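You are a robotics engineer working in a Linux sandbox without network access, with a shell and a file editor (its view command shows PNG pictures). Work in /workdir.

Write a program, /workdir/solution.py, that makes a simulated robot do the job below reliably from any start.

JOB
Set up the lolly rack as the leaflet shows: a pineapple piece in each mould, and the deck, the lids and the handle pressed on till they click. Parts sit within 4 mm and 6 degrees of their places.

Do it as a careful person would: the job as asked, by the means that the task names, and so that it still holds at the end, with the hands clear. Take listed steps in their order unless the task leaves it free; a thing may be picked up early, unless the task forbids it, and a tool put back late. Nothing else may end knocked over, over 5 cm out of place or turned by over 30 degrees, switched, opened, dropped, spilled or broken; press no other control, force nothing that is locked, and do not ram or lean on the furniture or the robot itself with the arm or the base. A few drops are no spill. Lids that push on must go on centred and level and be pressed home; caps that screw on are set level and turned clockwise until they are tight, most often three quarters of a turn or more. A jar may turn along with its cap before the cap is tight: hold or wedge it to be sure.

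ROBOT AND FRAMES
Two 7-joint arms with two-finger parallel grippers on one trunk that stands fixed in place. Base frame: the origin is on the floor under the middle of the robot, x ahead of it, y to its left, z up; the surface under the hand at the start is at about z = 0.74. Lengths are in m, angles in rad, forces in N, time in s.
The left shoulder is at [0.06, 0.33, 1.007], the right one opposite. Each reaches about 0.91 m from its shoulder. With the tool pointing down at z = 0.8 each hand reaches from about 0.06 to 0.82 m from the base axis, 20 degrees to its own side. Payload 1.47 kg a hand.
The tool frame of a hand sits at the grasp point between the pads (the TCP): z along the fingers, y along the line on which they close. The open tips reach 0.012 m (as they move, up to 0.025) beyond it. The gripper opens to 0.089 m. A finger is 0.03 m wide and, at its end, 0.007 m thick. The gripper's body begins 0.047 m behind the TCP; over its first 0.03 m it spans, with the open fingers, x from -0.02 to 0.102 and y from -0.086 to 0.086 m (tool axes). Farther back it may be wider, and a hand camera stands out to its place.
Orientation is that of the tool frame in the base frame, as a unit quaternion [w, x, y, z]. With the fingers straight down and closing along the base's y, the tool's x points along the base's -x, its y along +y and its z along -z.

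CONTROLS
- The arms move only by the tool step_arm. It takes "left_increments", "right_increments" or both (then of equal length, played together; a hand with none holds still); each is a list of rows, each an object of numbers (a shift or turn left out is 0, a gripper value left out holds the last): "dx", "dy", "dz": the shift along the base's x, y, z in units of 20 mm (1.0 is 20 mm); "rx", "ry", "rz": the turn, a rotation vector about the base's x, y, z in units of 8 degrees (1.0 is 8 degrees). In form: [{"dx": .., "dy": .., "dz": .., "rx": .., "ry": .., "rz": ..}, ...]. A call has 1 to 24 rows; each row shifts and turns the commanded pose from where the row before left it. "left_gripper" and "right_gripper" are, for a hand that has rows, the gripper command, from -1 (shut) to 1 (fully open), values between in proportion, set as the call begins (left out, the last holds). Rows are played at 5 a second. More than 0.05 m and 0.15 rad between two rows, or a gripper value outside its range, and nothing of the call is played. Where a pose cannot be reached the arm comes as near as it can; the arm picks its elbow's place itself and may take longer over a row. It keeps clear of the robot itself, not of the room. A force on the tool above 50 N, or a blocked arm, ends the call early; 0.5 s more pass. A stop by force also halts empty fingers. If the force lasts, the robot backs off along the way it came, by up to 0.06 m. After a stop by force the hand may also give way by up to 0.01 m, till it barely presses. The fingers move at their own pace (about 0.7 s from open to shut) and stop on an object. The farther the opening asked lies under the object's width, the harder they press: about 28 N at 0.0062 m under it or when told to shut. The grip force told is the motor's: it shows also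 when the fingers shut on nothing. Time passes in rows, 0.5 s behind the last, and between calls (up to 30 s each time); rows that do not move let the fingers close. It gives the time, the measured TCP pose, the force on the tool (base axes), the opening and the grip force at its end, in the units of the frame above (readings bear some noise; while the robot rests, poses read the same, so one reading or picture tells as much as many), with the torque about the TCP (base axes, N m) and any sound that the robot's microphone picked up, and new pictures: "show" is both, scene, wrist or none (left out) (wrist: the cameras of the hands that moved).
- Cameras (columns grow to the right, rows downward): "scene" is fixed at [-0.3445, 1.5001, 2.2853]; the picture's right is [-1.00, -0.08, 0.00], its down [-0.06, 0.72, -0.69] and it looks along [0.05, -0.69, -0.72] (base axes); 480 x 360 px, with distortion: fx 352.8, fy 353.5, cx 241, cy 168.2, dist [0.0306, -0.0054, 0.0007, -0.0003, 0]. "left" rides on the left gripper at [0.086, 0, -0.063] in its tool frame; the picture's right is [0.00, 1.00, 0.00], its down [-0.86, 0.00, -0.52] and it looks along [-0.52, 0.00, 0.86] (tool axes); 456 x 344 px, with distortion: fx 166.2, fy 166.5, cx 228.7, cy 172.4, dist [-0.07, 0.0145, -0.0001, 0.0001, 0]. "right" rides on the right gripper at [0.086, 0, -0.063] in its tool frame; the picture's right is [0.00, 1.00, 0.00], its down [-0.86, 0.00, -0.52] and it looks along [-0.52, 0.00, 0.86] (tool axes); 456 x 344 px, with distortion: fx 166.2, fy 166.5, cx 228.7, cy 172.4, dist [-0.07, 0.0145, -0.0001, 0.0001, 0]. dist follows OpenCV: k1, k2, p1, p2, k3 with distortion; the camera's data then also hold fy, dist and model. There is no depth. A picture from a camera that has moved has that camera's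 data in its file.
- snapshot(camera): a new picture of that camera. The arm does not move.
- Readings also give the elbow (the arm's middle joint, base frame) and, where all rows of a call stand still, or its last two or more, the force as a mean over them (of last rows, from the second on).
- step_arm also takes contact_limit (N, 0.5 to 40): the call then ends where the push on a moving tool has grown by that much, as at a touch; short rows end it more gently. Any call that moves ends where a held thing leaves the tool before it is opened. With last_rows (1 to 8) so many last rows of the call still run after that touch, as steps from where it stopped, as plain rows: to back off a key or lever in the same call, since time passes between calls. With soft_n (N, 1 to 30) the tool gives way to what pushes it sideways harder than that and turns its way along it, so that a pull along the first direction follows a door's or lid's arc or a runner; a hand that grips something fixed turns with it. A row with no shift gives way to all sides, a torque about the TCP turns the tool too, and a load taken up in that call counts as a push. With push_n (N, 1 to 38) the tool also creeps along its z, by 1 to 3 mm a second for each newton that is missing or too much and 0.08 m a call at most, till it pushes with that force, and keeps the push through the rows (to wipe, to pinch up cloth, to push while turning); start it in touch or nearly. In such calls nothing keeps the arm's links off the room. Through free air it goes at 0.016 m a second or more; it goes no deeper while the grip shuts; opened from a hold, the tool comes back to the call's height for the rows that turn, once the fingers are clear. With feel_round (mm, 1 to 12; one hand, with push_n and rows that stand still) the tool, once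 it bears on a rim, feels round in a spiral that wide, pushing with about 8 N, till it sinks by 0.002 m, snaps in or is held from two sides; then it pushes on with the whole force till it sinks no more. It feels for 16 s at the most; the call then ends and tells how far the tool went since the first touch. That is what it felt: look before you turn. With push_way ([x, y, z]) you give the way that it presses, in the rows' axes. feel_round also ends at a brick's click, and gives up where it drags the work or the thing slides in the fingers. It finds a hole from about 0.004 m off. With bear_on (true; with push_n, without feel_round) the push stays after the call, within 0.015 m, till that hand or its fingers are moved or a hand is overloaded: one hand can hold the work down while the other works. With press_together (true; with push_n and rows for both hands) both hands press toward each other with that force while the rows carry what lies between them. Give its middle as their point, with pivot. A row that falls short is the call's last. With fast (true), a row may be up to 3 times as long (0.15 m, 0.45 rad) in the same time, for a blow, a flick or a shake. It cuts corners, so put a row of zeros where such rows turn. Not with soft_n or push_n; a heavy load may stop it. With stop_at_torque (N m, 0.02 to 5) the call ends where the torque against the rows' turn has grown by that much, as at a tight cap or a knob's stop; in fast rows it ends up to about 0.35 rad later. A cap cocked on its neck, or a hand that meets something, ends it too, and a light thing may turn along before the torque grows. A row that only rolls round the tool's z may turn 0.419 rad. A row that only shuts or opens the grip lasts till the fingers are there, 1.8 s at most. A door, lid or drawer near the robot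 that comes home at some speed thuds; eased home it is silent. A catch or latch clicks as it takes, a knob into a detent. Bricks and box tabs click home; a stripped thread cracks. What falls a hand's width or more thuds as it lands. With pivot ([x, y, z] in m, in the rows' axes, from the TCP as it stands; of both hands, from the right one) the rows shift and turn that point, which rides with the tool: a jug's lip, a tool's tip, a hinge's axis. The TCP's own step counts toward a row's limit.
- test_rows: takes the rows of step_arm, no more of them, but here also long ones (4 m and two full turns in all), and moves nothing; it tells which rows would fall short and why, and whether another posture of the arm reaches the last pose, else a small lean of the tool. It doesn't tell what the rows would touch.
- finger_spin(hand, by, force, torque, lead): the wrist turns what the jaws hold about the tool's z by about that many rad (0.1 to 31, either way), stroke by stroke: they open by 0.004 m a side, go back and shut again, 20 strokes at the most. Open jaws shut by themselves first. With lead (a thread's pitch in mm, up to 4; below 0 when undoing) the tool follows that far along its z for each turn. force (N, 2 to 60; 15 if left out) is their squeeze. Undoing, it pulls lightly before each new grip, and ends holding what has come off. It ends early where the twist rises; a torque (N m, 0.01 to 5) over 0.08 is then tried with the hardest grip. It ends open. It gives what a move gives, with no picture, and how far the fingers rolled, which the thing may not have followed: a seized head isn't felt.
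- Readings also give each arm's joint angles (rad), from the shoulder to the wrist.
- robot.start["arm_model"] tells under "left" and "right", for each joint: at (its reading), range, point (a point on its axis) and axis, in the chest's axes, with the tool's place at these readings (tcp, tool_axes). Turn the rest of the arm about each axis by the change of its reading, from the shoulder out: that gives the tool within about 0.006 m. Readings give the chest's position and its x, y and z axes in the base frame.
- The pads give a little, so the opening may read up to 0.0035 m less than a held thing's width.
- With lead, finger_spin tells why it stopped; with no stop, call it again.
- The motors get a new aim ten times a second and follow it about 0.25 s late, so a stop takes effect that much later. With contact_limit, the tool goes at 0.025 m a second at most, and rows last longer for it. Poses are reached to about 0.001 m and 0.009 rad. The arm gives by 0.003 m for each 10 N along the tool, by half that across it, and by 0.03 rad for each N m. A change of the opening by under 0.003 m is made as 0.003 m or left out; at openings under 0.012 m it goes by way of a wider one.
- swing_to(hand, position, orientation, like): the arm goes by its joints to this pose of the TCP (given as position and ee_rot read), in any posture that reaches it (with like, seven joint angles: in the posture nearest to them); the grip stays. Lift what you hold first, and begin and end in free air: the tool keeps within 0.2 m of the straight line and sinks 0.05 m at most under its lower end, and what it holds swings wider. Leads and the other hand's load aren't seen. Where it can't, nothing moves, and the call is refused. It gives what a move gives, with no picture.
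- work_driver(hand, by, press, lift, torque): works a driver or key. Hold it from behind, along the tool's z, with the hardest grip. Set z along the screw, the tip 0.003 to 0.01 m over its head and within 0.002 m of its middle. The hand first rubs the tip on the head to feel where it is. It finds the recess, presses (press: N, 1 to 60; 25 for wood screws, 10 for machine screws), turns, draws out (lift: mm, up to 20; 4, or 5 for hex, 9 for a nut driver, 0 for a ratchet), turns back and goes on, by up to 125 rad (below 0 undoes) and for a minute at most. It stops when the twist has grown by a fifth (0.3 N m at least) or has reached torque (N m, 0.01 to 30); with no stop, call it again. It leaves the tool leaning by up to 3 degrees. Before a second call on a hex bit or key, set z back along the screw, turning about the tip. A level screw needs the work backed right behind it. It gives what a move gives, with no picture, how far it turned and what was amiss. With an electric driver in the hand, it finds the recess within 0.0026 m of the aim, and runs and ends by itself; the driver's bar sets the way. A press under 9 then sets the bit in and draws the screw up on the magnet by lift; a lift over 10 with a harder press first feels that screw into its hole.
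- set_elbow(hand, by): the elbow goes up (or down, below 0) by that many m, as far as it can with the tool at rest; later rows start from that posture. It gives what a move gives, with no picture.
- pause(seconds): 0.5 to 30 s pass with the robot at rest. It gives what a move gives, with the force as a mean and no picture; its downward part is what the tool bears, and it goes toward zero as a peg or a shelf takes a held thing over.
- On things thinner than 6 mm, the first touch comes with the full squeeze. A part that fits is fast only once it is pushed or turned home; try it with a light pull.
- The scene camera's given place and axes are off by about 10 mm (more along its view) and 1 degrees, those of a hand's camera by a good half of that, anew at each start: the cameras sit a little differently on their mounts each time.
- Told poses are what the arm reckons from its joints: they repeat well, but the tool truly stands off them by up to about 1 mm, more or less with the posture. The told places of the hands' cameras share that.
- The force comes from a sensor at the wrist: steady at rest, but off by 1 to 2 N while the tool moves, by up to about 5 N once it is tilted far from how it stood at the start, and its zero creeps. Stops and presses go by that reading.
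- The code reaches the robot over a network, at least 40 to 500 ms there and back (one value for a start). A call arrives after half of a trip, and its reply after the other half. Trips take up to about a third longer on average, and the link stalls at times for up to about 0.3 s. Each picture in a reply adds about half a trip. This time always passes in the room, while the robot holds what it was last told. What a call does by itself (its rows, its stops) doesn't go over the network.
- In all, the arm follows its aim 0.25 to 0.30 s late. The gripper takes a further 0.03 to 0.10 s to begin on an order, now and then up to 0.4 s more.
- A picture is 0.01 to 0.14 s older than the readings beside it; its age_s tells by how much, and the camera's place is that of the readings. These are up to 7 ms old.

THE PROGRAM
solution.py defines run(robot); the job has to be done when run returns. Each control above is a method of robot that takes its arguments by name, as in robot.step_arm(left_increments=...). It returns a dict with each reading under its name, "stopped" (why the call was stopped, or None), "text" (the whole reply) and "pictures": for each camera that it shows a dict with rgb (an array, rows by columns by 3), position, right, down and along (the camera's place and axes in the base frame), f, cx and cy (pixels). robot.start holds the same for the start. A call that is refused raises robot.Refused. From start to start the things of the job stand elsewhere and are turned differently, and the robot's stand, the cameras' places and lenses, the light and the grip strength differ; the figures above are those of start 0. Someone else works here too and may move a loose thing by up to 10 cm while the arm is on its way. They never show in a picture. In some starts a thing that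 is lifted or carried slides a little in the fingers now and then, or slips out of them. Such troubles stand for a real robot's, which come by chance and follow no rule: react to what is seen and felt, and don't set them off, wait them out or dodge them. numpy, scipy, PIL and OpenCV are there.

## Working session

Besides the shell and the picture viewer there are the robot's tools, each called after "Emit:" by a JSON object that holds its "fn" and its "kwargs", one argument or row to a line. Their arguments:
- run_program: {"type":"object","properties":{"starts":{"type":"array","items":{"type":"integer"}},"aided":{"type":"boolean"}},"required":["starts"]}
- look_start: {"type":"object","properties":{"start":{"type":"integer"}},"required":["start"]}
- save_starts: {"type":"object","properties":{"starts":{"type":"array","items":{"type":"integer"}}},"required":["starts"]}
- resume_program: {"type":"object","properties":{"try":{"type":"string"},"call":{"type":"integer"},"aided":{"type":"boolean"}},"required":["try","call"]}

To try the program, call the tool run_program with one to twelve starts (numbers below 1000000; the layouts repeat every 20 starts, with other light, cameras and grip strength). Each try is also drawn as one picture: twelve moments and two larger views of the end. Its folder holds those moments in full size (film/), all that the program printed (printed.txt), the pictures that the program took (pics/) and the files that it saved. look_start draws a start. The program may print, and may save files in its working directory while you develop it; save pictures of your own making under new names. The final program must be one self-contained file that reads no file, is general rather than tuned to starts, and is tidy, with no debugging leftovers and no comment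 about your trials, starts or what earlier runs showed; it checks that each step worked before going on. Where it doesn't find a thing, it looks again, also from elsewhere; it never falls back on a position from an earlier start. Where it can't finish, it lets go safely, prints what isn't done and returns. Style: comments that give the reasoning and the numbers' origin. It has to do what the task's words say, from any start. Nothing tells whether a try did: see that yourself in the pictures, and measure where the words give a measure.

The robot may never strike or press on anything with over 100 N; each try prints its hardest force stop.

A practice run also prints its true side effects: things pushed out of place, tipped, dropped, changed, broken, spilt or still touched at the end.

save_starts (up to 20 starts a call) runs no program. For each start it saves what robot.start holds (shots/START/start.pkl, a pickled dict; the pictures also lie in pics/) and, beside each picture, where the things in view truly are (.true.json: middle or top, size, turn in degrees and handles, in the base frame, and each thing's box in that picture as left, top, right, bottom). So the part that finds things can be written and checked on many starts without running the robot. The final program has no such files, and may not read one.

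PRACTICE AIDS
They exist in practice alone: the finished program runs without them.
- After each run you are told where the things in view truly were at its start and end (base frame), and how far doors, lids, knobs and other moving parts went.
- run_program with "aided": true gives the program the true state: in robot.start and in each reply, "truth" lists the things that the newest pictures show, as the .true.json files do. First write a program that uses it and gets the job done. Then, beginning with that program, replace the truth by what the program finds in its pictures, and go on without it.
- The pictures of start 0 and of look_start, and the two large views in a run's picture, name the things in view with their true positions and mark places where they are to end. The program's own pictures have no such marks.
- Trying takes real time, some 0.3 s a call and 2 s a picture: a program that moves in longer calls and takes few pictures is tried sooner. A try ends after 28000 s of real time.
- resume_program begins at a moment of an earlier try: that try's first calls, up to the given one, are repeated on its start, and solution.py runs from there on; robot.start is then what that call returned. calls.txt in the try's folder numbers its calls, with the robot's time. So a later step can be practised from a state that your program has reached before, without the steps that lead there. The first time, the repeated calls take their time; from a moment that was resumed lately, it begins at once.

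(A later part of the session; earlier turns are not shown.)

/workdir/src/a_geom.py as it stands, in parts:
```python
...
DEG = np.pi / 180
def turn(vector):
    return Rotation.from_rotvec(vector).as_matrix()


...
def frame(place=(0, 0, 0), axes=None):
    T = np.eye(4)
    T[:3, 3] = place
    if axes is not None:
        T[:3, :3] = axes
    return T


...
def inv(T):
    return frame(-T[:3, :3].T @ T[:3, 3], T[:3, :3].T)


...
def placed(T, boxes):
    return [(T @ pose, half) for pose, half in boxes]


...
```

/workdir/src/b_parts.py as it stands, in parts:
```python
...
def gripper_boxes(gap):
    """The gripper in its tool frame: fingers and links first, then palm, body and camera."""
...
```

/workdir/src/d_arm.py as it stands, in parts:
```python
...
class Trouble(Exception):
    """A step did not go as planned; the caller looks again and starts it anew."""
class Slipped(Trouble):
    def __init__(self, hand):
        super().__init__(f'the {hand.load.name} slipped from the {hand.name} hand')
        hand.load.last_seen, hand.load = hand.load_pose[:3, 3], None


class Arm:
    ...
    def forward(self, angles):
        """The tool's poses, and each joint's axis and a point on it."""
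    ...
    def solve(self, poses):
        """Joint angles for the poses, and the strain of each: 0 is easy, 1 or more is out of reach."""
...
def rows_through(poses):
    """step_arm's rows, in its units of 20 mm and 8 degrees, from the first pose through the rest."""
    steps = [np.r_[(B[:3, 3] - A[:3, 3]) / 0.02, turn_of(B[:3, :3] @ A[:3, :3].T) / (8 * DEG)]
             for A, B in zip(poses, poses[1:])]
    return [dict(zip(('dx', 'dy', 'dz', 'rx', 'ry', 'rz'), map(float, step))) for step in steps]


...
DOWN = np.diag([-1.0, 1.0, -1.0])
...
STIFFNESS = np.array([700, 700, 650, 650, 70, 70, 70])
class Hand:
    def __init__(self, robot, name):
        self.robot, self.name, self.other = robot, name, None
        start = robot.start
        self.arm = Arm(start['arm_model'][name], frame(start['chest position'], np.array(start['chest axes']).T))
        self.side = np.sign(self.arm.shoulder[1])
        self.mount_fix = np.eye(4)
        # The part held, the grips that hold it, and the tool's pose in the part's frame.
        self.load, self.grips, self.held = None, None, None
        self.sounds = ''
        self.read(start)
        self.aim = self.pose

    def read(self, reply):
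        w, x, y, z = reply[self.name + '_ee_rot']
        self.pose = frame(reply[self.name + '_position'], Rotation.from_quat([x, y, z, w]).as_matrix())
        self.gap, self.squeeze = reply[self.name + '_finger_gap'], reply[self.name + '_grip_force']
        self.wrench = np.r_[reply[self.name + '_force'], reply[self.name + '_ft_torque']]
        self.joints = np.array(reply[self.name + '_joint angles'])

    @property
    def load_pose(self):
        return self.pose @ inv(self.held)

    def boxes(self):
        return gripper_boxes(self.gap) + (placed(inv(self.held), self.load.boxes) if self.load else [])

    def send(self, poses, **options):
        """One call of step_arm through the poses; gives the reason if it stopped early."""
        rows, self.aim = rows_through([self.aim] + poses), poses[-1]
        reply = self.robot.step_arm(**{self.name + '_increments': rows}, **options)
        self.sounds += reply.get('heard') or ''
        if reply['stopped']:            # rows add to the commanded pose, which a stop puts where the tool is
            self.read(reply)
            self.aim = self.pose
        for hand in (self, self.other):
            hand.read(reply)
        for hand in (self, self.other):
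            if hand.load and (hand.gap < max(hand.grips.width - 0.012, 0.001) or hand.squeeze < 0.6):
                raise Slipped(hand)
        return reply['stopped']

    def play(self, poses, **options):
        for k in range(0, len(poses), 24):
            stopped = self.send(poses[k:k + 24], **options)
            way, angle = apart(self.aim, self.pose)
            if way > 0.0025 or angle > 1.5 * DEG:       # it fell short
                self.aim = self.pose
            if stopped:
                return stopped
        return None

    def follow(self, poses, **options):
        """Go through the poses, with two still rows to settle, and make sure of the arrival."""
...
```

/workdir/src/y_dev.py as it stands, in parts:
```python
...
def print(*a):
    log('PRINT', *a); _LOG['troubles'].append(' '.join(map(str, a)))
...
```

View /workdir/start0/pics/000_scene.png

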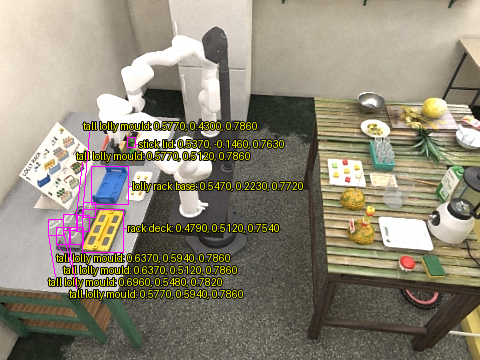

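```bash
cd /workdir && ls runs | tail -8; ls runs/014_start6; cat runs/014_start6/log.txt | cut -c1-210 | head -150
```

```text
013_start28
013_start29
013_start30
013_start31
014_start0
014_start2
014_start3
014_start6
calls.txt
film
film.png
log.txt
notes.pkl
pics
printed.txt
shots.pkl
solution.py
[v12 c50 101s]   fit#0 calibrate deck (530.0 450.2 745.4 y-90.0 t0.0) [4.8, 5.0, 1.4, -0.0, 0.0, -0.0] 0.91 855
[v12 c50 101s]   fit#1 calibrate base (601.3 136.1 740.5 y-85.8 t0.3) [-0.4, 6.4, 0.5, -0.2, 0.2, -1.8] 0.89 411
[v12 c50 101s]   mount [2.0, 3.1, 4.7, -0.6, 0.3, -0.3]
[v12 c50 101s]   fit#2 calibrate deck (530.0 450.2 745.4 y-90.0 t0.0) [-0.0, -0.0, -0.0, -0.0, -0.0, 0.0] 0.91 850
[v12 c50 101s]   fit#3 calibrate base (601.3 136.1 740.7 y-85.8 t0.3) [0.0, -0.0, 0.2, -0.0, 0.0, 0.0] 0.88 396
[v12 c50 101s]   mount [2.0, 3.3, 4.7, -0.6, 0.3, -0.3]
[v17 c72 151s]   fit#4 calibrate base (601.6 137.1 741.3 y-85.8 t0.3) [-1.0, 0.4, 0.6, -0.0, -0.1, -0.0] 0.90 528
[v17 c72 151s]   mount [-5.4, -1.8, -6.9, 0.3, -0.3, 0.5]
[v17 c72 151s]   fit#5 calibrate base (601.6 137.0 741.4 y-85.8 t0.2) [0.1, -0.1, 0.2, 0.0, -0.1, -0.0] 0.89 527
[v17 c72 151s]   mount [-5.6, -1.8, -6.9, 0.3, -0.3, 0.5]
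[v22 c87 172s]   fit#6 survey holder (565.1 -149.0 740.7 y-89.9 t0.1) [1.0, 5.1, 0.7, -0.1, -0.0, 0.1] 0.63 301
[v22 c87 172s]   fit#7 spot_in_holder handle (690.4 -148.7 745.0 y-90.0 t0.1) [-0.1, 0.3, 0.5, 0.2, -0.0, -0.1] 0.94 170
[v22 c87 172s]   fit#8 spot_in_holder lid (520.0 -67.1 800.7 y-90.3 t0.4) [0.1, -0.1, -0.0, 0.4, -0.3, -0.4] 0.92 219
[v22 c87 172s]   fit#9 spot_in_holder lid (610.1 -66.8 800.8 y-90.2 t1.3) [-0.1, 0.0, 0.3, -1.2, -0.1, -0.2] 0.95 203
[v22 c87 172s]   fit#11 spot_in_holder lid (610.2 -149.1 800.7 y-90.0 t1.8) [0.2, 0.0, 0.1, -1.7, 0.2, -0.0] 0.88 226
[v22 c87 172s]   fit#13 spot_in_holder lid (610.2 -231.1 800.4 y-89.8 t2.2) [0.2, -0.1, -0.2, -1.6, 1.4, 0.1] 0.93 228
[v22 c87 172s] advance deck open 1 known 1  CHECKPOINT 87
[v22 c87 172s] take left (530.0 450.2 745.4 y-90.0 t0.0) g0 cost 0.0 tilt 0 out [ 0.  0. 40.]
[v23 c94 187s]   fit#14 take deck (530.2 450.0 745.1 y-90.1 t0.1) [0.2, 0.3, -0.3, -0.0, 0.0, -0.1] 0.80 108
[v23 c98 195s]    ['take', 'pinch'] left [530.7, 450.1, 775.6] F [0.3, -0.5, 0.0] [0.08, 0.05, 0.02] gap 0.0081 27.6  
[v23 c99 198s] advance deck open 1 known 0  CHECKPOINT 99
[v23 c99 198s] put left (601.8 137.0 797.4 y-85.8 t0.2) tilt 0
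[v25 c108 214s]   fit#15 check_rack base (601.9 137.4 741.4 y-85.7 t0.2) [-0.3, 0.4, -0.0, 0.0, 0.1, 0.1] 0.84 80
[v25 c108 214s]   fit#16 check_load deck (601.6 138.5 842.4 y-86.1 t0.4) [-0.7, -0.7, 0.2, 0.1, 0.1, 0.1] 0.96 231
[v25 c108 214s]   fit#17 check_load deck (601.6 138.5 842.5 y-86.1 t0.4) [-0.7, -0.7, 0.2, 0.1, 0.1, 0.1] 0.96 231
[v25 c110 220s]    ['put'] left [603.9, 136.8, 834.5] F [0.0, -1.2, -0.1] [0.13, 0.06, 0.03] gap 0.0081 28.4 stopped in row 12 (left hand): the force 
[v25 c111 222s] PRINT starting over: the deck caught on an edge
[v25 c111 222s] advance deck open 1 known 0  CHECKPOINT 111
[v25 c111 222s] put left (602.2 137.3 797.4 y-85.7 t0.2) tilt 0
[v25 c117 231s]   test: right hand would fall short: row 17, 18, 19 (row 17: the arm would meet the other arm; short by 0.032 m and 0.052 rad; another posture of the arm reaches the last pose)
[v25 c118 231s]   test: right hand would fall short: row 18, 19, 20, 21, 22, 23, 24 (row 18: the arm would meet the other arm; short by 0.036 m and 0.052 rad; another posture of the arm reaches the last pose)
[v25 c119 231s]   test: right hand would fall short: row 19, 20, 22, 23, 24 (row 19: the arm would meet the other arm; short by 0.023 m and 0.035 rad; another posture of the arm reaches the last pose)
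[v25 c120 231s]   test: right hand would fall short: row 16, 17, 18, 19, 20, 21, 22, 23, 24 (row 16: the arm would meet the robot's body; short by 0.012 m and 0.017 rad; another posture of the arm reaches the l
[v25 c121 231s]   test: right hand would fall short: row 14, 15, 16, 17, 18, 19, 20, 21, 22, 23, 24 (row 14: the arm would meet the robot's body; short by 0.008 m and 0.017 rad; another posture of the arm reach
[v25 c122 231s]   test: right hand would fall short: row 15, 16, 17, 18, 19, 20 (row 15: the arm would meet the other arm; short by 0.017 m and 0.017 rad; another posture of the arm reaches the last pose)
[v25 c123 231s]   test: right hand would fall short: row 16, 17, 18, 19, 20, 21, 22, 23, 24 (row 16: the arm would meet the other arm; short by 0.016 m and 0.017 rad; another posture of the arm reaches the last
[v25 c124 231s]   test: right hand would fall short: row 16, 17, 18, 19, 20, 21, 22, 23, 24 (row 16: the arm would meet the other arm; short by 0.009 m and 0.017 rad; another posture of the arm reaches the last
[v25 c125 231s]   test: right hand would fall short: row 16, 17, 18, 19, 20, 21, 22, 23, 24 (row 16: the arm would meet the other arm; short by 0.069 m and 0.14 rad; another posture of the arm reaches the last 
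[v25 c126 231s]   test: right hand would fall short: row 14, 15, 16, 17, 18, 19, 20, 21, 22, 23, 24 (row 14: the arm would meet the other arm; short by 0.006 m and 0.017 rad; another posture of the arm reaches 
[v27 c134 250s]   fit#18 check_rack base (602.4 137.0 741.3 y-85.6 t0.2) [0.5, 0.4, -0.1, 0.0, -0.0, 0.1] 0.88 115
[v27 c134 250s]   fit#19 check_load deck (602.8 137.7 841.8 y-85.2 t0.5) [-0.0, 0.8, -0.6, 0.0, 0.2, 0.1] 0.95 247
[v27 c134 250s]   fit#20 check_load deck (602.9 137.6 841.8 y-85.2 t0.5) [0.0, 0.9, -0.6, 0.1, 0.2, 0.0] 0.96 248
[v27 c136 257s]    ['put'] left [602.5, 136.4, 827.9] F [-0.4, -0.5, 0.3] [0.05, 0.03, 0.01] gap 0.0081 27.1 stopped in row 16 (left hand): the force 
[v27 c136 257s] press (602.5 136.4 827.9 y94.6 t179.7) part at (602.5 136.9 797.2 y-85.2 t0.0) idle [ 0.4  -0.4  -1.    0.05  0.09  0.01]
[v27 c137 259s]    ['put', 'press'] left [600.6, 136.3, 828.0] F [5.9, -1.6, 7.1] [-0.09, -0.22, -0.01] gap 0.0081 28.2  
[v27 c138 261s]    ['put', 'press'] left [601.0, 136.4, 827.7] F [-0.1, -1.1, 19.2] [0.03, -0.02, 0.01] gap 0.0081 28.1  
[v27 c139 263s]    ['put', 'press'] left [600.6, 136.3, 826.8] F [8.7, -2.2, 25.5] [0.08, -0.11, -0.03] gap 0.0081 28.4  snap
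[v27 c140 265s]    ['put', 'press'] left [600.8, 136.3, 826.7] F [-7.7, 1.4, 34.8] [-0.08, 0.14, 0.0] gap 0.0081 28.3  
[v27 c141 267s]    ['put', 'press'] left [600.8, 136.3, 826.7] F [0.7, -0.6, 0.1] [0.06, 0.04, 0.0] gap 0.0081 27.8  
[v27 c141 267s] let_go (600.7 137.0 796.0 y-85.2 t0.5)
[v28 c144 271s]   fit#21 sits deck (600.8 135.9 795.7 y-85.4 t0.1) [0.9, -1.8, -1.6, 0.1, -0.1, 0.2] 0.91 129
[v28 c144 271s] advance mould open 6 known 0  CHECKPOINT 144
[v32 c159 295s]   fit#22 spot_upright mould (687.9 532.1 829.8 y-90.0 t0.0) [0.1, -0.1, 2.8, -0.0, -0.0, 0.0] 1.00 168
[v32 c159 295s]   fit#23 spot_upright mould (627.8 532.1 830.0 y-89.8 t0.1) [0.0, -0.1, 3.0, 0.1, -0.0, 0.2] 1.00 160
[v32 c159 295s]   fit#24 spot_upright mould (687.9 449.9 829.6 y-89.9 t0.0) [0.2, -0.0, 2.6, -0.0, 0.0, 0.1] 1.00 168
[v32 c159 295s]   fit#25 spot_upright mould (627.9 367.9 829.6 y-90.3 t0.1) [0.3, -0.1, 2.6, 0.0, 0.1, 5.7] 1.00 144
[v32 c159 295s]   fit#26 spot_upright mould (627.9 450.0 829.6 y-89.9 t0.1) [0.2, -0.1, 2.6, 0.1, 0.0, -5.9] 1.00 168
[v32 c159 295s]   fit#27 spot_upright mould (783.5 490.2 825.7 y-15.8 t0.1) [1.4, 0.5, -1.3, -0.1, 0.1, 2.2] 1.00 153
[v32 c159 295s]   fit#28 spot_upright mould (657.9 531.8 830.2 y-90.0 t0.0) [0.4, -0.0, 3.2, -0.0, 0.0, -0.0] 0.56 89
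[v32 c159 295s]   fit#29 spot_upright mould (657.9 448.6 830.0 y-90.0 t0.0) [1.6, -0.0, 3.0, -0.0, -0.0, 0.0] 0.52 88
[v32 c159 295s]   fit#30 spot_upright mould (618.3 409.0 830.1 y-179.3 t0.0) [-0.4, -0.8, 3.1, 0.0, 0.0, 0.7] 0.28 47
[v32 c159 295s]   fit#31 spot_upright mould (657.9 543.5 830.2 y-90.1 t0.0) [10.7, 2.0, 3.2, -0.0, 0.0, -0.1] 0.42 65
[v32 c159 295s]   fit#32 spot_upright mould (618.0 490.8 830.3 y-179.4 t0.0) [-0.0, -0.7, 3.3, -0.0, 0.0, 0.6] 0.27 46
[v32 c159 295s]   fit#33 spot_upright mould (692.4 491.1 830.2 y-177.6 t0.0) [5.6, 1.1, 3.2, -0.0, 0.0, 2.4] 0.30 50
[v32 c159 295s]   fit#34 spot_upright mould (657.9 437.7 830.0 y-90.0 t0.0) [-9.5, -0.0, 3.0, -0.0, 0.0, 0.0] 0.38 64
[v32 c159 295s]   fit#35 spot_upright mould (657.9 460.3 830.0 y-89.8 t0.0) [9.9, 1.9, 3.0, -0.0, -0.0, 0.2] 0.45 76
[v32 c159 295s]   fit#36 spot_upright mould (657.9 513.8 830.3 y-90.0 t0.0) [-3.7, -0.0, 3.3, -0.0, 0.0, -0.0] 0.33 55
[v32 c159 295s]   fit#37 spot_upright mould (717.6 530.7 829.7 y-90.0 t0.0) [1.4, -0.3, 2.7, -0.0, 0.0, 0.0] 0.27 44
[v32 c159 295s] take left (783.5 490.2 825.7 y-15.8 t0.1) g0 cost 0.3 tilt 29 out [  0.   0. 100.]
[v33 c163 301s]   fit#38 take mould (783.3 490.1 825.6 y-15.6 t0.1) [-0.1, -0.1, -0.1, -0.0, 0.0, 0.2] 0.98 41
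[v33 c166 308s]    ['take', 'pinch'] left [777.5, 491.0, 835.4] F [0.6, -0.7, 0.1] [0.06, 0.07, 0.04] gap 0.0321 28.0  
[v33 c167 313s] advance mould open 6 known 5  CHECKPOINT 167
[v33 c167 313s] put left (561.5 201.8 832.6 y-85.6 t0.2) tilt 30
[v34 c171 320s]   fit#39 check_rack deck (600.6 136.6 797.1 y-85.3 t0.3) [0.2, -2.0, -0.2, -0.0, 0.1, 0.3] 0.86 193
[v34 c171 320s]   fit#40 check_load mould (562.3 202.2 937.7 y-86.1 t2.1) [-0.4, 0.3, 0.0, 0.0, 2.4, -0.6] 0.69 27
[v34 c171 320s]   fit#41 check_load mould (562.7 202.2 938.1 y-87.5 t1.8) [-0.4, 0.7, 0.4, 0.3, 2.1, -2.0] 0.76 26
[v34 c173 328s]    ['put'] left [558.5, 208.9, 843.8] F [0.3, 0.0, 0.0] [0.15, 0.06, -0.03] gap 0.0321 28.1 stopped in row 24 (left hand): the force 
[v34 c173 328s] let_go (559.9 202.8 834.5 y-85.3 t0.3)
[v35 c176 332s]   fit#42 sits mould (559.3 201.0 831.5 y-85.4 t0.2) [0.3, 0.0, -0.9, 0.0, -0.0, -0.1] 1.00 42
[v35 c176 332s] advance mould open 5 known 5  CHECKPOINT 176
[v35 c176 332s] take left (687.9 532.1 829.8 y-90.0 t0.0) g0 cost 0.3 tilt 19 out [  0.   0. 100.]
[v36 c181 342s]   fit#43 take mould (688.1 531.8 829.6 y-89.9 t0.0) [0.2, 0.2, -0.2, -0.0, 0.0, 0.0] 1.00 42
[v36 c184 349s]    ['take', 'pinch'] left [687.6, 527.9, 839.8] F [0.4, -0.1, 0.4] [-0.02, 0.1, 0.03] gap 0.0315 27.9  
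[v36 c185 354s] advance mould open 5 known 4  CHECKPOINT 185
[v36 c185 354s] put left (564.9 133.5 832.2 y-85.3 t0.3) tilt 20
[v37 c188 359s]   fit#44 check_rack deck (600.1 136.1 796.9 y-85.3 t0.2) [0.4, -0.5, -0.2, -0.0, -0.1, -0.1] 0.59 130
[v37 c188 359s]   fit#45 check_load mould (564.4 133.6 936.8 y-85.0 t0.8) [0.5, 0.2, 0.3, -0.2, 0.5, 0.3] 0.70 23
[v37 c188 359s]   fit#46 check_load mould (565.2 133.7 936.9 y-82.4 t1.0) [0.5, 1.0, 0.5, 0.3, 1.0, 3.0] 0.72 23
[v37 c191 369s] let_go (564.8 133.1 829.4 y-85.0 t0.3)
[v38 c194 373s]   fit#47 sits mould (563.7 133.0 831.4 y-87.2 t0.4) [0.1, -0.7, -0.7, 0.1, 0.3, -1.9] 1.00 42
[v38 c194 373s] advance mould open 4 known 4  CHECKPOINT 194
[v38 c194 373s] take left (687.9 449.9 829.6 y-89.9 t0.0) g0 cost 0.2 tilt 10 out [  0.   0. 100.]
[v39 c199 383s]   fit#48 take mould (687.8 450.9 829.5 y-89.8 t0.0) [-0.9, -0.1, -0.1, -0.0, -0.0, 0.2] 1.00 42
[v39 c202 390s]    ['take', 'pinch'] left [686.8, 448.1, 841.4] F [0.6, -0.1, 0.4] [0.0, 0.11, 0.02] gap 0.0315 27.7  
[v39 c203 395s] advance mould open 4 known 3  CHECKPOINT 203
[v39 c203 395s] put left (569.9 65.4 831.9 y-85.3 t0.2) tilt 9
[v40 c206 401s]   fit#49 check_rack deck (599.6 135.7 796.8 y-85.9 t0.2) [0.4, -0.6, -0.0, 0.0, -0.0, -0.5] 0.59 119
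[v40 c206 401s]   fit#50 check_load mould (568.9 67.7 935.7 y-85.1 t1.1) [-2.5, 0.6, -0.9, 0.3, 0.9, 0.3] 0.76 25
[v40 c206 401s]   fit#51 check_load mould (566.4 70.5 933.7 y-88.5 t3.2) [-5.4, -1.7, -2.9, 2.4, 2.2, -3.1] 0.78 25
[v40 c209 408s]    ['put'] left [572.2, 58.9, 896.0] F [0.4, -0.1, 0.3] [0.0, 0.05, 0.0] gap 0.0315 27.4 stopped in row 13 (left hand): the force 
[v40 c210 411s] PRINT starting over: the mould caught on an edge
[v40 c210 411s] advance mould open 4 known 3  CHECKPOINT 210
[v40 c210 411s] put left (630.7 206.1 831.8 y-85.9 t0.2) tilt 8
[v41 c213 416s]   fit#52 check_rack deck (599.5 136.0 796.7 y-85.8 t0.2) [-0.3, -0.0, -0.1, 0.0, -0.0, 0.1] 0.66 117
[v41 c213 416s]   fit#53 check_load mould (631.3 207.4 936.8 y-85.9 t1.0) [0.2, 0.6, -0.1, -0.1, 0.6, 0.4] 0.66 21
[v41 c213 416s]   fit#54 check_load mould (629.0 210.7 934.3 y-88.0 t2.9) [-3.3, -1.5, -2.6, 1.3, 2.2, -1.7] 0.65 20
[v41 c215 421s]    ['put'] left [633.1, 200.8, 895.9] F [0.7, 0.0, 0.7] [-0.01, 0.11, 0.01] gap 0.0315 27.7 stopped in row 13 (left hand): the force 
[v41 c216 425s] PRINT starting over: the mould caught on an edge
[v41 c216 425s] advance mould open 4 known 3  CHECKPOINT 216
[v41 c216 425s] put left (630.6 206.5 831.7 y-85.8 t0.2) tilt 7
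[v42 c219 427s]   fit#55 check_rack deck (599.5 136.0 796.5 y-85.8 t0.2) [0.0, -0.0, -0.1, 0.0, -0.0, -0.0] 0.68 124
[v42 c219 427s]   fit#56 check_load mould (630.3 205.4 936.8 y-85.3 t0.9) [0.7, 0.1, -0.1, -0.5, -0.3, 0.6] 0.66 21
[v42 c219 427s]   fit#57 check_load mould (628.6 208.6 934.3 y-86.6 t1.0) [-2.6, -1.4, -2.6, 0.3, 1.1, -0.7] 0.65 20
[v42 c221 433s]    ['put'] left [633.0, 200.3, 895.7] F [0.6, 0.0, 0.3] [0.0, 0.09, 0.01] gap 0.0315 27.3 stopped in row 13 (left hand): the force 
[v42 c222 436s] PRINT starting over: the mould caught on an edge
[v42 c222 436s] advance mould open 4 known 3  CHECKPOINT 222
[v42 c222 436s] put left (630.6 206.4 831.5 y-85.8 t0.2) tilt 7
[v43 c225 438s]   fit#58 check_rack deck (599.7 136.0 796.5 y-85.9 t0.1) [0.0, 0.2, -0.1, 0.0, -0.0, -0.0] 0.67 119
[v43 c225 438s]   fit#59 check_load mould (630.8 205.1 937.1 y-85.8 t0.5) [0.6, 0.1, 1.1, -0.2, -0.5, 0.2] 0.69 22
[v43 c225 438s]   fit#60 check_load mould (631.6 201.4 939.9 y-83.5 t2.3) [4.4, 0.6, 3.9, -0.5, -2.3, 2.5] 0.81 26
[v43 c228 448s]    ['put'] left [632.1, 204.0, 843.5] F [0.7, 0.0, 0.5] [0.04, 0.11, 0.02] gap 0.0315 27.8 stopped in row 4 (left hand): the force  
[v43 c228 448s] let_go (631.1 206.0 832.8 y-85.8 t0.2)
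[v44 c231 452s]   fit#61 sits mould (630.0 207.0 831.2 y-86.1 t0.4) [-0.6, -0.7, -0.2, 0.2, -0.4, -0.2] 1.00 42
[v44 c231 452s] advance mould open 3 known 3  CHECKPOINT 231
[v44 c231 452s] take left (627.8 532.1 830.0 y-89.8 t0.1) g0 cost 0.0 tilt 0 out [  0.   0. 100.]
[v45 c237 463s]   fit#62 take mould (628.0 531.8 829.7 y-89.9 t0.1) [0.4, 0.1, -0.3, 0.0, 0.1, -0.1] 1.00 42
[v45 c240 470s]    ['take', 'pinch'] left [628.6, 531.8, 841.9] F [0.6, -0.2, 0.1] [0.05, 0.09, 0.0] gap 0.0315 27.8  
[v45 c241 475s] advance mould open 3 known 2  CHECKPOINT 241
[v45 c241 475s] put left (568.7 65.6 831.5 y-85.9 t0.1) tilt 0
[v46 c244 480s]   fit#63 check_rack deck (599.7 135.6 796.3 y-85.8 t0.2) [0.4, -0.0, -0.2, -0.0, 0.0, 0.1] 0.60 111
[v46 c244 480s]   fit#64 check_load mould (569.2 66.6 936.8 y-86.2 t0.6) [-0.3, 0.0, 0.0, -0.2, 0.5, -0.4] 0.70 23
[v46 c244 480s]   fit#65 check_load mould (569.1 66.4 936.6 y-86.3 t0.7) [-0.1, -0.0, -0.2, -0.4, 0.4, -0.5] 0.77 24
[v46 c248 492s]    ['put'] left [568.7, 65.3, 844.0] F [0.6, -0.1, 0.5] [0.06, 0.12, 0.0] gap 0.0315 27.8 stopped in row 3 (left hand): the force  
[v46 c248 492s] let_go (568.7 65.4 832.3 y-85.9 t0.3)
[v47 c251 496s]   fit#66 sits mould (568.2 63.9 831.0 y-85.3 t0.4) [1.2, -0.7, -0.3, -0.1, 0.3, 0.5] 1.00 42
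[v47 c251 496s] advance mould open 2 known 2  CHECKPOINT 251
[v47 c251 496s] take left (627.9 450.0 829.6 y-89.9 t0.1) g0 cost 0.0 tilt 0 out [  0.   0. 100.]
[v48 c255 502s]   fit#67 take mould (628.0 449.6 829.5 y-89.9 t0.1) [0.4, 0.1, -0.1, 0.0, 0.0, -0.0] 1.00 42
[v48 c258 509s]    ['take', 'pinch'] left [627.5, 448.7, 841.1] F [0.6, 0.1, 0.1] [0.0, 0.11, 0.0] gap 0.0315 27.9  
[v48 c259 514s] advance mould open 2 known 1  CHECKPOINT 259
[v48 c259 514s] put left (635.7 138.2 831.2 y-85.8 t0.2) tilt 0
[v49 c262 519s]   fit#68 check_rack deck (599.8 135.8 796.2 y-85.8 t0.2) [-0.2, 0.2, -0.1, -0.0, -0.1, 0.0] 0.44 93
[v49 c262 519s]   fit#69 check_load mould (635.8 138.1 936.5 y-86.1 t0.2) [-0.9, -0.3, 0.5, 0.1, 0.2, -0.2] 0.71 24
[v49 c262 519s]   fit#70 check_load mould (635.7 138.2 936.7 y-86.6 t0.3) [-1.0, -0.4, 0.7, 0.4, 0.2, -0.7] 0.74 25
[v49 c265 529s]    ['put'] left [636.2, 136.7, 843.1] F [0.4, -0.2, 0.4] [0.02, 0.09, -0.01] gap 0.0315 27.7 stopped in row 3 (left hand): the force  
[v49 c265 529s] let_go (635.6 137.7 832.2 y-85.6 t0.5)
[v50 c268 533s]   fit#71 sits mould (635.9 137.3 830.8 y-84.9 t0.3) [1.1, -0.0, -0.3, -0.0, 0.2, 0.9] 1.00 42
[v50 c268 533s] advance mould open 1 known 1  CHECKPOINT 268
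[v50 c268 533s] take left (627.9 367.9 829.6 y-90.3 t0.1) g0 cost 0.0 tilt 9 out [  0.   0. 100.]
[v51 c272 538s]   fit#72 take mould (628.1 367.6 829.4 y-90.2 t0.1) [0.3, 0.2, -0.2, 0.0, 0.0, 0.1] 1.00 42
```

```bash
cd /workdir && grep -n "test:\|PRINT\|REFUSED" runs/014_start0/log.txt | cut -c1-260 | head -50; tail -30 runs/014_start0/log.txt | cut -c1-220
```

```text
25:[v25 c109 191s] PRINT starting over: the deck caught on an edge
28:[v25 c115 199s]   test: right hand would fall short: row 15, 16, 17, 18, 19 (row 15: the arm would meet the robot's body; short by 0.023 m and 0.035 rad; another posture of the arm reaches the last pose)
29:[v25 c116 199s]   test: right hand would fall short: row 16, 17, 18, 19, 20, 21, 22, 23, 24 (row 16: the arm would meet the other arm; short by 0.031 m and 0.052 rad; another posture of the arm reaches the last pose)
30:[v25 c117 199s]   test: right hand would fall short: row 17, 18, 19, 20, 22, 23, 24 (row 17: the arm would meet the robot's body; short by 0.027 m and 0.052 rad; another posture of the arm reaches the last pose)
31:[v25 c118 199s]   test: right hand would fall short: row 15, 16, 17, 18, 19, 20, 21, 22, 23, 24 (row 15: the arm would meet the robot's body; short by 0.019 m and 0.035 rad; another posture of the arm reaches the last pose)
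32:[v25 c119 199s]   test: right hand would fall short: row 13, 14, 15, 16, 17, 18, 19, 20, 21, 22, 23, 24 (row 13: the arm would meet the robot's body; short by 0.029 m and 0.07 rad; another posture of the arm reaches the last
33:[v25 c120 199s]   test: right hand would fall short: row 13, 14, 15, 16, 17, 18, 19, 20 (row 13: the arm would meet the other arm; short by 0.007 m and 0.017 rad; another posture of the arm reaches the last pose)
34:[v25 c121 199s]   test: right hand would fall short: row 14, 15, 16, 17, 18, 19, 20, 21, 22, 23, 24 (row 14: the arm would meet the other arm; short by 0.009 m and 0.017 rad; another posture of the arm reaches the last pose)
35:[v25 c122 199s]   test: right hand would fall short: row 15, 16, 17, 18, 19, 20, 21, 22, 23, 24 (row 15: the arm would meet the robot's body; short by 0.034 m and 0.052 rad; another posture of the arm reaches the last pose)
36:[v25 c123 199s]   test: right hand would fall short: row 14, 15, 16, 17, 18, 19, 20, 21, 22, 23, 24 (row 14: the arm would meet the robot's body; short by 0.034 m and 0.07 rad; another posture of the arm reaches the last pos
37:[v25 c124 199s]   test: right hand would fall short: row 12, 13, 14, 15, 16, 17, 18, 19, 20, 21, 22, 23, 24 (row 12: the arm would meet the robot's body; short by 0.018 m and 0.035 rad; another posture of the arm reaches the
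38:[v26 c128 207s]   test: right hand would fall short: row 8, 9 (row 8: the arm would meet the robot's body; short by 0.017 m and 0.105 rad; another posture of the arm reaches the last pose)
39:[v26 c129 207s]   test: right hand would fall short: row 8, 9, 10, 11, 12 (row 8: the arm would meet the other arm; short by 0.014 m and 0.087 rad; another posture of the arm reaches the last pose)
40:[v26 c130 207s]   test: right hand would fall short: row 11, 12, 13 (row 11: the arm would meet the other arm; short by 0.015 m and 0.105 rad; another posture of the arm reaches the last pose)
41:[v26 c131 207s]   test: right hand would fall short: row 12, 13, 14, 15, 17, 18, 19, 20, 21, 22 (row 12: the arm would meet the other arm; short by 0.013 m and 0.087 rad; another posture of the arm reaches the last pose)
42:[v26 c132 207s]   test: right hand would fall short: row 11, 12, 13, 14, 15, 16, 17, 18, 19, 20, 21, 22, 23, 24 (row 11: the arm would meet the other arm; short by 0.012 m and 0.105 rad; another posture of the arm reaches th
43:[v26 c133 207s]   test: right hand would fall short: row 6, 7 (row 6: the arm would meet the robot's body; short by 0.02 m and 0.07 rad; no clear posture reaches the last pose from here; it does with the tool turned by [0.31
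44:[v26 c134 207s]   test: right hand would fall short: row 7, 8, 9, 10 (row 7: the arm would meet the other arm; short by 0.016 m and 0.052 rad; no clear posture reaches the last pose from here; it does with the tool turned by
45:[v26 c135 207s]   test: right hand would fall short: row 9, 10, 11 (row 9: the arm would meet the other arm; short by 0.017 m and 0.07 rad; no clear posture reaches the last pose from here; it does with the tool turned by [0
46:[v26 c136 207s]   test: right hand would fall short: row 11, 12, 13, 15, 16, 17, 18, 19, 20 (row 11: the arm would meet the other arm; short by 0.024 m and 0.105 rad; no clear posture reaches the last pose from here; it does
47:[v26 c137 207s]   test: right hand would fall short: row 12, 13, 14, 15, 16, 17, 18, 19, 20, 21, 22, 23, 24 (row 12: the arm would meet the other arm; short by 0.025 m and 0.122 rad; no clear posture reaches the last pose fr
48:[v26 c138 207s]   test: right hand would fall short: row 17, 18, 19, 20, 21, 22, 23, 24 (row 17: joint 7 at its end (1 is at the shoulder); short by 0.003 m and 0.105 rad; another posture of the arm reaches the last pose)
49:[v26 c139 207s]   test: right hand would fall short: row 17, 18, 19, 20, 21, 22, 23, 24 (row 17: joint 7 at its end (1 is at the shoulder); short by 0.005 m and 0.175 rad; another posture of the arm reaches the last pose)
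50:[v26 c140 207s]   test: right hand would fall short: row 17, 18, 19, 20, 21, 22, 23, 24 (row 17: joint 7 at its end (1 is at the shoulder); short by 0.004 m and 0.122 rad; another posture of the arm reaches the last pose)
51:[v26 c144 220s] REFUSED step_arm row 1 steps farther than a row can; nothing moved
52:[v26 c144 220s] PRINT Traceback (most recent call last):
                                     ~~~~~^^^^^^^^^^^^^^^
  File "solution.py", line 1541, in put
    self.line_up(hand, seat, part.rise, part in (DECK, HANDLE))
    ~~~~~~~~~~~~^^^^^^^^^^^^^^^^^^^^^^^^^^^^^^^^^^^^^^^^^^^^^^^
  File "solution.py", line 1522, in line_up
    views = self.inspect(hand.other, (self.base.pose @ seat)[:3, 3] + 0.03 * Z, 2, near=0.24, steep=35,
                         but=[hand] + [thing for thing in self.things if thing.seat is not None])
  File "solution.py", line 1084, in inspect
    views.append(self.look(hand, point, views, **options))
                 ~~~~~~~~~^^^^^^^^^^^^^^^^^^^^^^^^^^^^^^^
  File "solution.py", line 1077, in look
    hand.follow(way)
    ~~~~~~~~~~~^^^^^
  File "solution.py", line 872, in follow
    stopped = self.play(poses + poses[-1:] * 2, **options)
  File "solution.py", line 862, in play
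    stopped = self.send(poses[k:k + 24], **options)
  File "solution.py", line 848, in send
    reply = self.robot.step_arm(**{self.name + '_increments': rows}, **options)
  File "solution.py", line 1667, in call
    try: out = getattr(s.r, n)(**k)
               ~~~~~~~~~~~~~~~^^^^^
           ~~~~~~~~~~~~^^
Refused: row 1 steps farther than a row can; nothing moved

[v26 c144 220s] real 174 cpu 7
```

```bash
cd /workdir && sed -n '136,142p' runs/014_start6/calls.txt | cut -c1-400; grep -n "press\|let_go\|sits lid\|lid" runs/014_start6/log.txt | sed -n '20,120p' | cut -c1-190 | grep -v "mould\|pineapple"
```

```text
136 257.3 s step_arm
137 259.5 s step_arm
138 261.5 s step_arm
139 263.7 s step_arm
140 265.4 s step_arm
141 267.8 s step_arm
142 269.2 s step_arm
189:[v65 c353 697s] let_go (635.3 138.4 829.2 y-85.9 t0.5)
190:[v65 c354 698s]    ['put', 'let_go'] left [635.5, 138.3, 859.2] F [0.5, -0.1, 0.1] [0.01, 0.09, -0.01] gap 0.0375 0.1  thud
198:[v68 c374 741s] let_go (559.3 200.3 828.5 y94.0 t0.4)
206:[v71 c392 771s] let_go (564.1 133.0 828.5 y-85.9 t0.2)
207:[v71 c393 773s]    ['put', 'let_go'] left [564.2, 132.9, 858.5] F [0.4, 0.0, 0.2] [0.0, 0.07, -0.01] gap 0.0384 0.0  thud
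215:[v74 c410 802s] let_go (640.7 70.0 827.7 y-85.6 t0.3)
216:[v74 c411 803s]    ['put', 'let_go'] left [635.5, 69.7, 860.1] F [0.6, 0.2, -0.1] [-0.04, 0.1, -0.01] gap 0.0384 0.1  thud
217:[v75 c415 808s] advance lid open 6 known 4  CHECKPOINT 415
219:[v79 c431 834s]   fit#96 spot_in_holder lid (519.9 -67.0 801.0 y-89.9 t1.5) [0.0, -0.1, 0.3, -1.1, -0.9, -0.0] 0.98 122
220:[v79 c431 834s]   fit#97 spot_in_holder lid (610.3 -67.2 801.3 y-90.1 t1.1) [0.3, 0.2, 0.8, -0.2, -1.0, -0.2] 1.00 110
221:[v79 c431 834s]   fit#99 spot_in_holder lid (610.3 -149.0 800.6 y-90.1 t0.5) [0.1, 0.1, 0.0, -0.4, -0.1, -0.1] 0.98 126
222:[v79 c431 834s]   fit#101 spot_in_holder lid (610.2 -231.2 800.4 y-90.0 t0.7) [0.3, -0.1, -0.2, -0.1, 0.7, -0.1] 0.99 96
223:[v82 c441 849s]   fit#102 spot_tumbled lid (452.8 -289.7 759.0 y-49.6 t95.6) [0.1, 0.1, -0.0, -0.3, 0.0, -0.4] 0.92 227
224:[v85 c450 862s]   fit#103 spot_tumbled lid (452.0 -186.2 758.9 y86.9 t105.7) [-0.0, 0.0, 0.0, 0.1, -0.0, -0.1] 0.87 231
226:[v86 c454 869s]   fit#104 take lid (610.0 -67.1 801.2 y-89.8 t2.3) [0.3, -0.1, 0.4, 0.3, 2.3, 0.4] 1.00 55
228:[v86 c458 879s] advance lid open 6 known 5  CHECKPOINT 458
231:[v87 c461 883s]   fit#106 check_load lid (568.9 63.9 899.9 y-86.0 t0.8) [0.8, 0.2, -1.2, -0.0, -1.1, -0.0] 0.96 23
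232:[v87 c461 883s]   fit#107 check_load lid (568.9 63.8 900.0 y-85.9 t2.0) [0.9, 0.2, -1.1, -0.1, -2.4, 0.0] 0.96 24
234:[v87 c464 891s] press (569.3 62.4 872.4 y94.1 t167.4) part at (569.0 66.2 832.9 y-85.8 t0.4) idle [ 0.6   0.3   0.1  -0.06  0.08  0.01]
235:[v87 c465 894s]    ['put', 'press'] right [567.5, 60.5, 871.8] F [5.2, 4.0, 10.3] [0.13, -0.19, -0.05] gap 0.0087 27.9  
236:[v87 c466 896s]    ['put', 'press'] right [568.0, 60.8, 870.9] F [2.0, 1.7, 20.2] [0.24, -0.03, 0.0] gap 0.0093 28.0  snap
237:[v87 c467 898s]    ['put', 'press'] right [568.1, 60.9, 870.8] F [1.9, 1.2, 31.5] [0.22, -0.06, 0.01] gap 0.0087 28.1  
238:[v87 c468 901s]    ['put', 'press'] right [568.0, 60.8, 871.2] F [0.9, 0.5, 0.8] [-0.03, 0.04, 0.01] gap 0.0087 28.0  
239:[v87 c468 901s] let_go (567.7 64.4 831.6 y-85.8 t0.4)
240:[v88 c471 904s]   fit#108 sits lid (568.4 65.0 830.8 y-86.0 t0.7) [0.8, 0.2, 0.0, -0.1, 0.5, -0.2] 0.98 58
241:[v88 c471 904s] advance lid open 5 known 5  CHECKPOINT 471
243:[v89 c475 910s]   fit#109 take lid (610.0 -149.0 801.3 y-90.0 t2.1) [-0.1, -0.2, 0.6, -0.0, 0.9, 0.0] 1.00 64
245:[v89 c479 920s] advance lid open 5 known 4  CHECKPOINT 479
248:[v90 c482 925s]   fit#111 check_load lid (562.7 133.6 899.5 y-85.8 t0.6) [0.8, -0.1, -0.4, -0.0, 0.1, 0.0] 0.92 22
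249:[v90 c482 925s]   fit#112 check_load lid (562.7 133.6 899.2 y-85.8 t1.5) [0.8, -0.1, -0.7, -0.2, 1.0, 0.0] 0.92 23
251:[v90 c484 932s] press (563.3 129.8 871.3 y94.3 t160.5) part at (563.1 134.5 832.7 y-85.9 t0.5) idle [ 0.4   0.4   0.2  -0.08  0.06  0.01]
252:[v90 c485 934s]    ['put', 'press'] right [561.7, 127.4, 869.6] F [5.4, 4.6, 9.7] [0.57, -0.16, -0.02] gap 0.0093 28.5  snap
253:[v90 c486 936s]    ['put', 'press'] right [562.9, 127.9, 869.2] F [1.2, 1.1, 21.9] [0.36, 0.01, 0.01] gap 0.0087 28.0  
254:[v90 c487 939s]    ['put', 'press'] right [562.5, 128.0, 869.6] F [0.9, 1.3, 2.4] [0.08, 0.03, 0.0] gap 0.0087 27.7  
255:[v90 c487 939s] let_go (562.1 132.5 831.0 y-85.4 t0.3)
256:[v91 c490 943s]   fit#113 sits lid (563.7 133.1 831.1 y-85.6 t0.2) [0.6, 0.6, 0.2, -0.0, -0.0, 0.1] 1.00 66
257:[v91 c490 943s] advance lid open 4 known 4  CHECKPOINT 490
259:[v92 c498 959s]   fit#114 take lid (519.0 -67.8 800.0 y-89.9 t2.0) [0.7, -1.0, -0.7, -0.1, -1.6, 0.5] 0.96 48
261:[v92 c502 970s] advance lid open 4 known 3  CHECKPOINT 502
264:[v93 c505 975s]   fit#116 check_load lid (629.6 206.7 900.6 y-86.1 t0.9) [0.4, -0.2, -0.5, -0.1, 1.0, 0.0] 0.80 20
265:[v93 c505 975s]   fit#117 check_load lid (629.6 206.8 900.7 y-86.0 t1.4) [0.4, -0.3, -0.4, -0.2, 1.5, 0.1] 0.77 20
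267:[v93 c507 982s] press (631.6 207.0 865.0 y-86.1 t178.5) part at (631.5 205.7 832.7 y-86.1 t0.5) idle [ 0.6   0.2  -0.6  -0.03  0.1  -0.01]
268:[v93 c508 984s]    ['put', 'press'] left [629.0, 206.9, 864.6] F [2.6, 0.3, 8.6] [-0.08, -0.12, 0.01] gap 0.0087 27.8  
269:[v93 c509 986s]    ['put', 'press'] left [629.0, 207.3, 864.1] F [3.8, -0.2, 18.7] [-0.12, -0.04, 0.05] gap 0.0087 28.0  
270:[v93 c510 988s]    ['put', 'press'] left [629.7, 207.2, 863.2] F [2.2, -0.6, 25.2] [-0.22, -0.09, -0.01] gap 0.0093 28.1  snap
271:[v93 c511 990s]    ['put', 'press'] left [629.9, 207.3, 863.0] F [1.7, 1.0, 36.3] [-0.08, -0.06, -0.03] gap 0.0087 28.1  
272:[v93 c512 992s]    ['put', 'press'] left [630.6, 207.2, 863.4] F [0.0, -0.4, 2.3] [-0.14, 0.1, -0.03] gap 0.0087 28.3  
273:[v93 c512 992s] let_go (630.2 205.9 831.1 y-85.8 t0.8)
274:[v94 c515 996s]   fit#118 sits lid (629.8 206.9 830.7 y-85.9 t0.6) [-0.9, -0.8, -0.4, -0.0, -0.8, 0.0] 0.96 44
275:[v94 c515 996s] advance lid open 3 known 3  CHECKPOINT 515
277:[v95 c522 1011s]   fit#119 take lid (610.0 -231.0 800.8 y-89.9 t1.9) [-0.1, -0.2, 0.4, -0.0, -0.5, -0.2] 1.00 60
279:[v95 c527 1022s] advance lid open 3 known 2  CHECKPOINT 527
282:[v96 c532 1034s]   fit#121 check_load lid (558.8 202.6 903.6 y94.5 t1.3) [1.0, -0.1, 2.3, 0.0, -0.8, 0.2] 0.93 27
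283:[v96 c532 1034s]   fit#122 check_load lid (558.9 202.6 904.5 y94.7 t0.4) [0.9, -0.2, 3.2, 0.0, 0.2, 0.3] 0.91 30
285:[v96 c535 1044s] PRINT starting over: the lid caught on an edge
286:[v96 c535 1044s] advance lid open 3 known 2  CHECKPOINT 535
289:[v97 c538 1046s]   fit#124 check_load lid (558.3 200.7 900.2 y94.4 t0.5) [-0.1, 0.1, -0.4, 0.0, -0.1, 0.4] 0.97 31
290:[v97 c538 1046s]   fit#125 check_load lid (558.4 200.7 900.3 y94.7 t1.0) [-0.1, 0.0, -0.3, 0.1, 1.3, 0.7] 0.94 29
292:[v97 c540 1053s] press (558.8 191.6 869.5 y93.3 t149.9) part at (558.5 200.9 835.7 y94.0 t0.1) idle [ 0.4   0.4   0.1  -0.06  0.07  0.04]
293:[v97 c541 1056s]    ['put', 'press'] right [557.2, 189.8, 869.4] F [5.0, 8.8, 12.1] [0.35, -0.17, 0.06] gap 0.0093 27.6  
294:[v97 c542 1058s]    ['put', 'press'] right [557.4, 190.3, 868.8] F [2.7, 4.5, 20.7] [0.23, -0.07, 0.04] gap 0.0093 27.8  
295:[v97 c543 1060s]    ['put', 'press'] right [557.9, 191.1, 867.6] F [3.3, 7.8, 30.8] [0.46, -0.06, -0.02] gap 0.0093 28.4  snap
296:[v97 c544 1062s]    ['put', 'press'] right [558.0, 191.3, 867.5] F [1.9, 2.3, 34.7] [0.19, 0.01, 0.07] gap 0.0093 27.8  
297:[v97 c545 1064s]    ['put', 'press'] right [558.0, 191.0, 868.0] F [0.8, 0.9, 2.7] [-0.03, 0.05, 0.04] gap 0.0093 27.7  
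298:[v97 c545 1064s] let_go (557.7 200.2 834.2 y94.2 t0.3)
299:[v98 c548 1068s]   fit#126 sits lid (557.7 200.9 831.0 y93.9 t0.3) [-0.6, 0.6, -0.1, -0.0, -0.2, -0.4] 1.00 57
300:[v98 c548 1068s] advance lid open 2 known 2  CHECKPOINT 548
302:[v99 c552 1079s]   fit#127 take lid (451.5 -290.6 757.2 y-49.5 t96.0) [-0.1, 2.0, -1.3, -0.3, -0.1, -0.9] 0.93 90
304:[v99 c556 1089s] advance lid open 2 known 1  CHECKPOINT 556
```

```bash
cd /workdir && cat > t11.py <<'E'
from dev import *
d=pickle.load(open('shots/6/start.pkl','rb'))
class R: start=d
np.set_printoptions(precision=2)
for name,p,tilt in (('left',(.6025,.1364,.8279),0),('right',(.5693,.0624,.8724),12),('right',(.5588,.1916,.8695),30)):
    h=Hand(R,name)
    T=frame(p,turn(X*tilt*DEG)@turn(Z*h.side*90*DEG)@DOWN)
    q,s=h.arm.solve([T]);print(name,q,s,T[:3,2])
    T,axes,points=(v[0] for v in h.arm.forward(q))
    J=np.c_[np.cross(axes,T[:3,3]-points),axes]
    C=J.T@(J/STIFFNESS[:,None])
    print((C*1000)[:3,:3]); print('lead 12N',(C@np.r_[0,0,-12,0,0,0])*1000, 'tau',J@np.r_[0,0,-12,0,0,0])
E
python t11.py
```

```text
left [[ 0.34  0.51 -0.    1.76 -0.    0.87 -1.23]] [0.] [ 0.  0. -1.]
[[ 1.19  0.04  0.62]
 [ 0.04  1.27 -0.22]
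 [ 0.62 -0.22  0.79]]
lead 12N [-7.45  2.66 -9.46 10.1  28.32  0.  ] tau [ 0.    6.91  0.    4.65  0.    0.91 -0.  ]
right [[ 0.58  0.59  0.04  1.54  0.19  0.9  -1.07]] [0.] [ 0.    0.21 -0.98]
[[ 1.32 -0.28  0.56]
 [-0.28  1.17  0.41]
 [ 0.56  0.41  1.03]]
lead 12N [ -6.75  -4.87 -12.36 -22.08  27.96   5.25] tau [ 0.    7.69 -0.35  5.23 -0.32  1.19  0.  ]
right [[ 0.63  0.75  0.13  1.39  0.47  0.71 -1.17]] [0.15] [ 0.    0.5  -0.87]
[[ 1.57 -0.48  0.6 ]
 [-0.48  0.84  0.4 ]
 [ 0.6   0.4   1.3 ]]
lead 12N [ -7.14  -4.83 -15.63 -26.28  26.5   12.91] tau [ 0.    8.52 -1.05  5.76 -0.57  1.36  0.  ]
```

```bash
cd /workdir && cp -r src src_bak4 && python - <<'E'
import re
def sub(f,a,b,n=1):
    s=open(f).read(); assert s.count(a)>=1,(f,a); 
    if n: assert s.count(a)==n,(f,a,s.count(a))
    open(f,'w').write(s.replace(a,b))
d='src/d_arm.py'
sub(d,"hand.load.last_seen, hand.load = hand.load_pose[:3, 3], None","hand.load.last_seen, hand.grasp = hand.load_pose[:3, 3], None")
sub(d,"""        # The part held, the grips that hold it, and the tool's pose in the part's frame.
        self.load, self.grips, self.held = None, None, None
        self.sounds = ''
""","""        self.grasp, self.sounds = None, ''
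""")
sub(d,"""    @property
    def load_pose(self):
        return self.pose @ inv(self.held)

    def boxes(self):
        return gripper_boxes(self.gap) + (placed(inv(self.held), self.load.boxes) if self.load else [])
""","""    @property
    def load(self):
        return self.grasp and self.grasp.grips.part

    @property
    def load_pose(self):
        return self.pose @ inv(self.grasp.held)

    def boxes(self):
        return gripper_boxes(self.gap) + (placed(inv(self.grasp.held), self.load.boxes) if self.load else [])
""")
sub(d,"hand.grips.width - 0.012","hand.grasp.grips.width - 0.012")
sub(d,"""        rows, self.aim = rows_through([self.aim] + poses), poses[-1]
        reply = self.robot.step_arm(**{self.name + '_increments': rows}, **options)
        self.sounds += reply.get('heard') or ''
        if reply['stopped']:            # rows add to the commanded pose, which a stop puts where the tool is
            self.read(reply)
            self.aim = self.pose
        for hand in (self, self.other):
            hand.read(reply)
""","""        try:
            reply = self.robot.step_arm(**{self.name + '_increments': rows_through([self.aim] + poses)}, **options)
        except self.robot.Refused as reason:
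            raise Trouble(f'the {self.name} hand may not move so: {reason}')
        self.sounds += reply.get('heard') or ''
        for hand in (self, self.other):
            hand.read(reply)
        # Rows add to the commanded pose, which a stop puts where the tool is.
        self.aim = self.pose if reply['stopped'] else poses[-1]
""")
sub(d,"""            if way > 0.0025 or angle > 1.5 * DEG:       # it fell short
                self.aim = self.pose
            if stopped:
                return stopped
""","""            if way > 0.0025 or angle > 1.5 * DEG:
                self.aim = self.pose
                if k + 24 < len(poses) and (way > 0.012 or angle > 0.018):
                    return 'it fell short'
            if stopped:
                return stopped
""")
E
grep -n "0.13" src/d_arm.py
```

```text
67:    """Poses from A to B in rows of at most `step` and 0.13 rad. The tool's z swings the short way;
72:    n = int(max(np.linalg.norm(shift) / step, np.hypot(np.linalg.norm(swing), twist) / 0.13)) + 1
```

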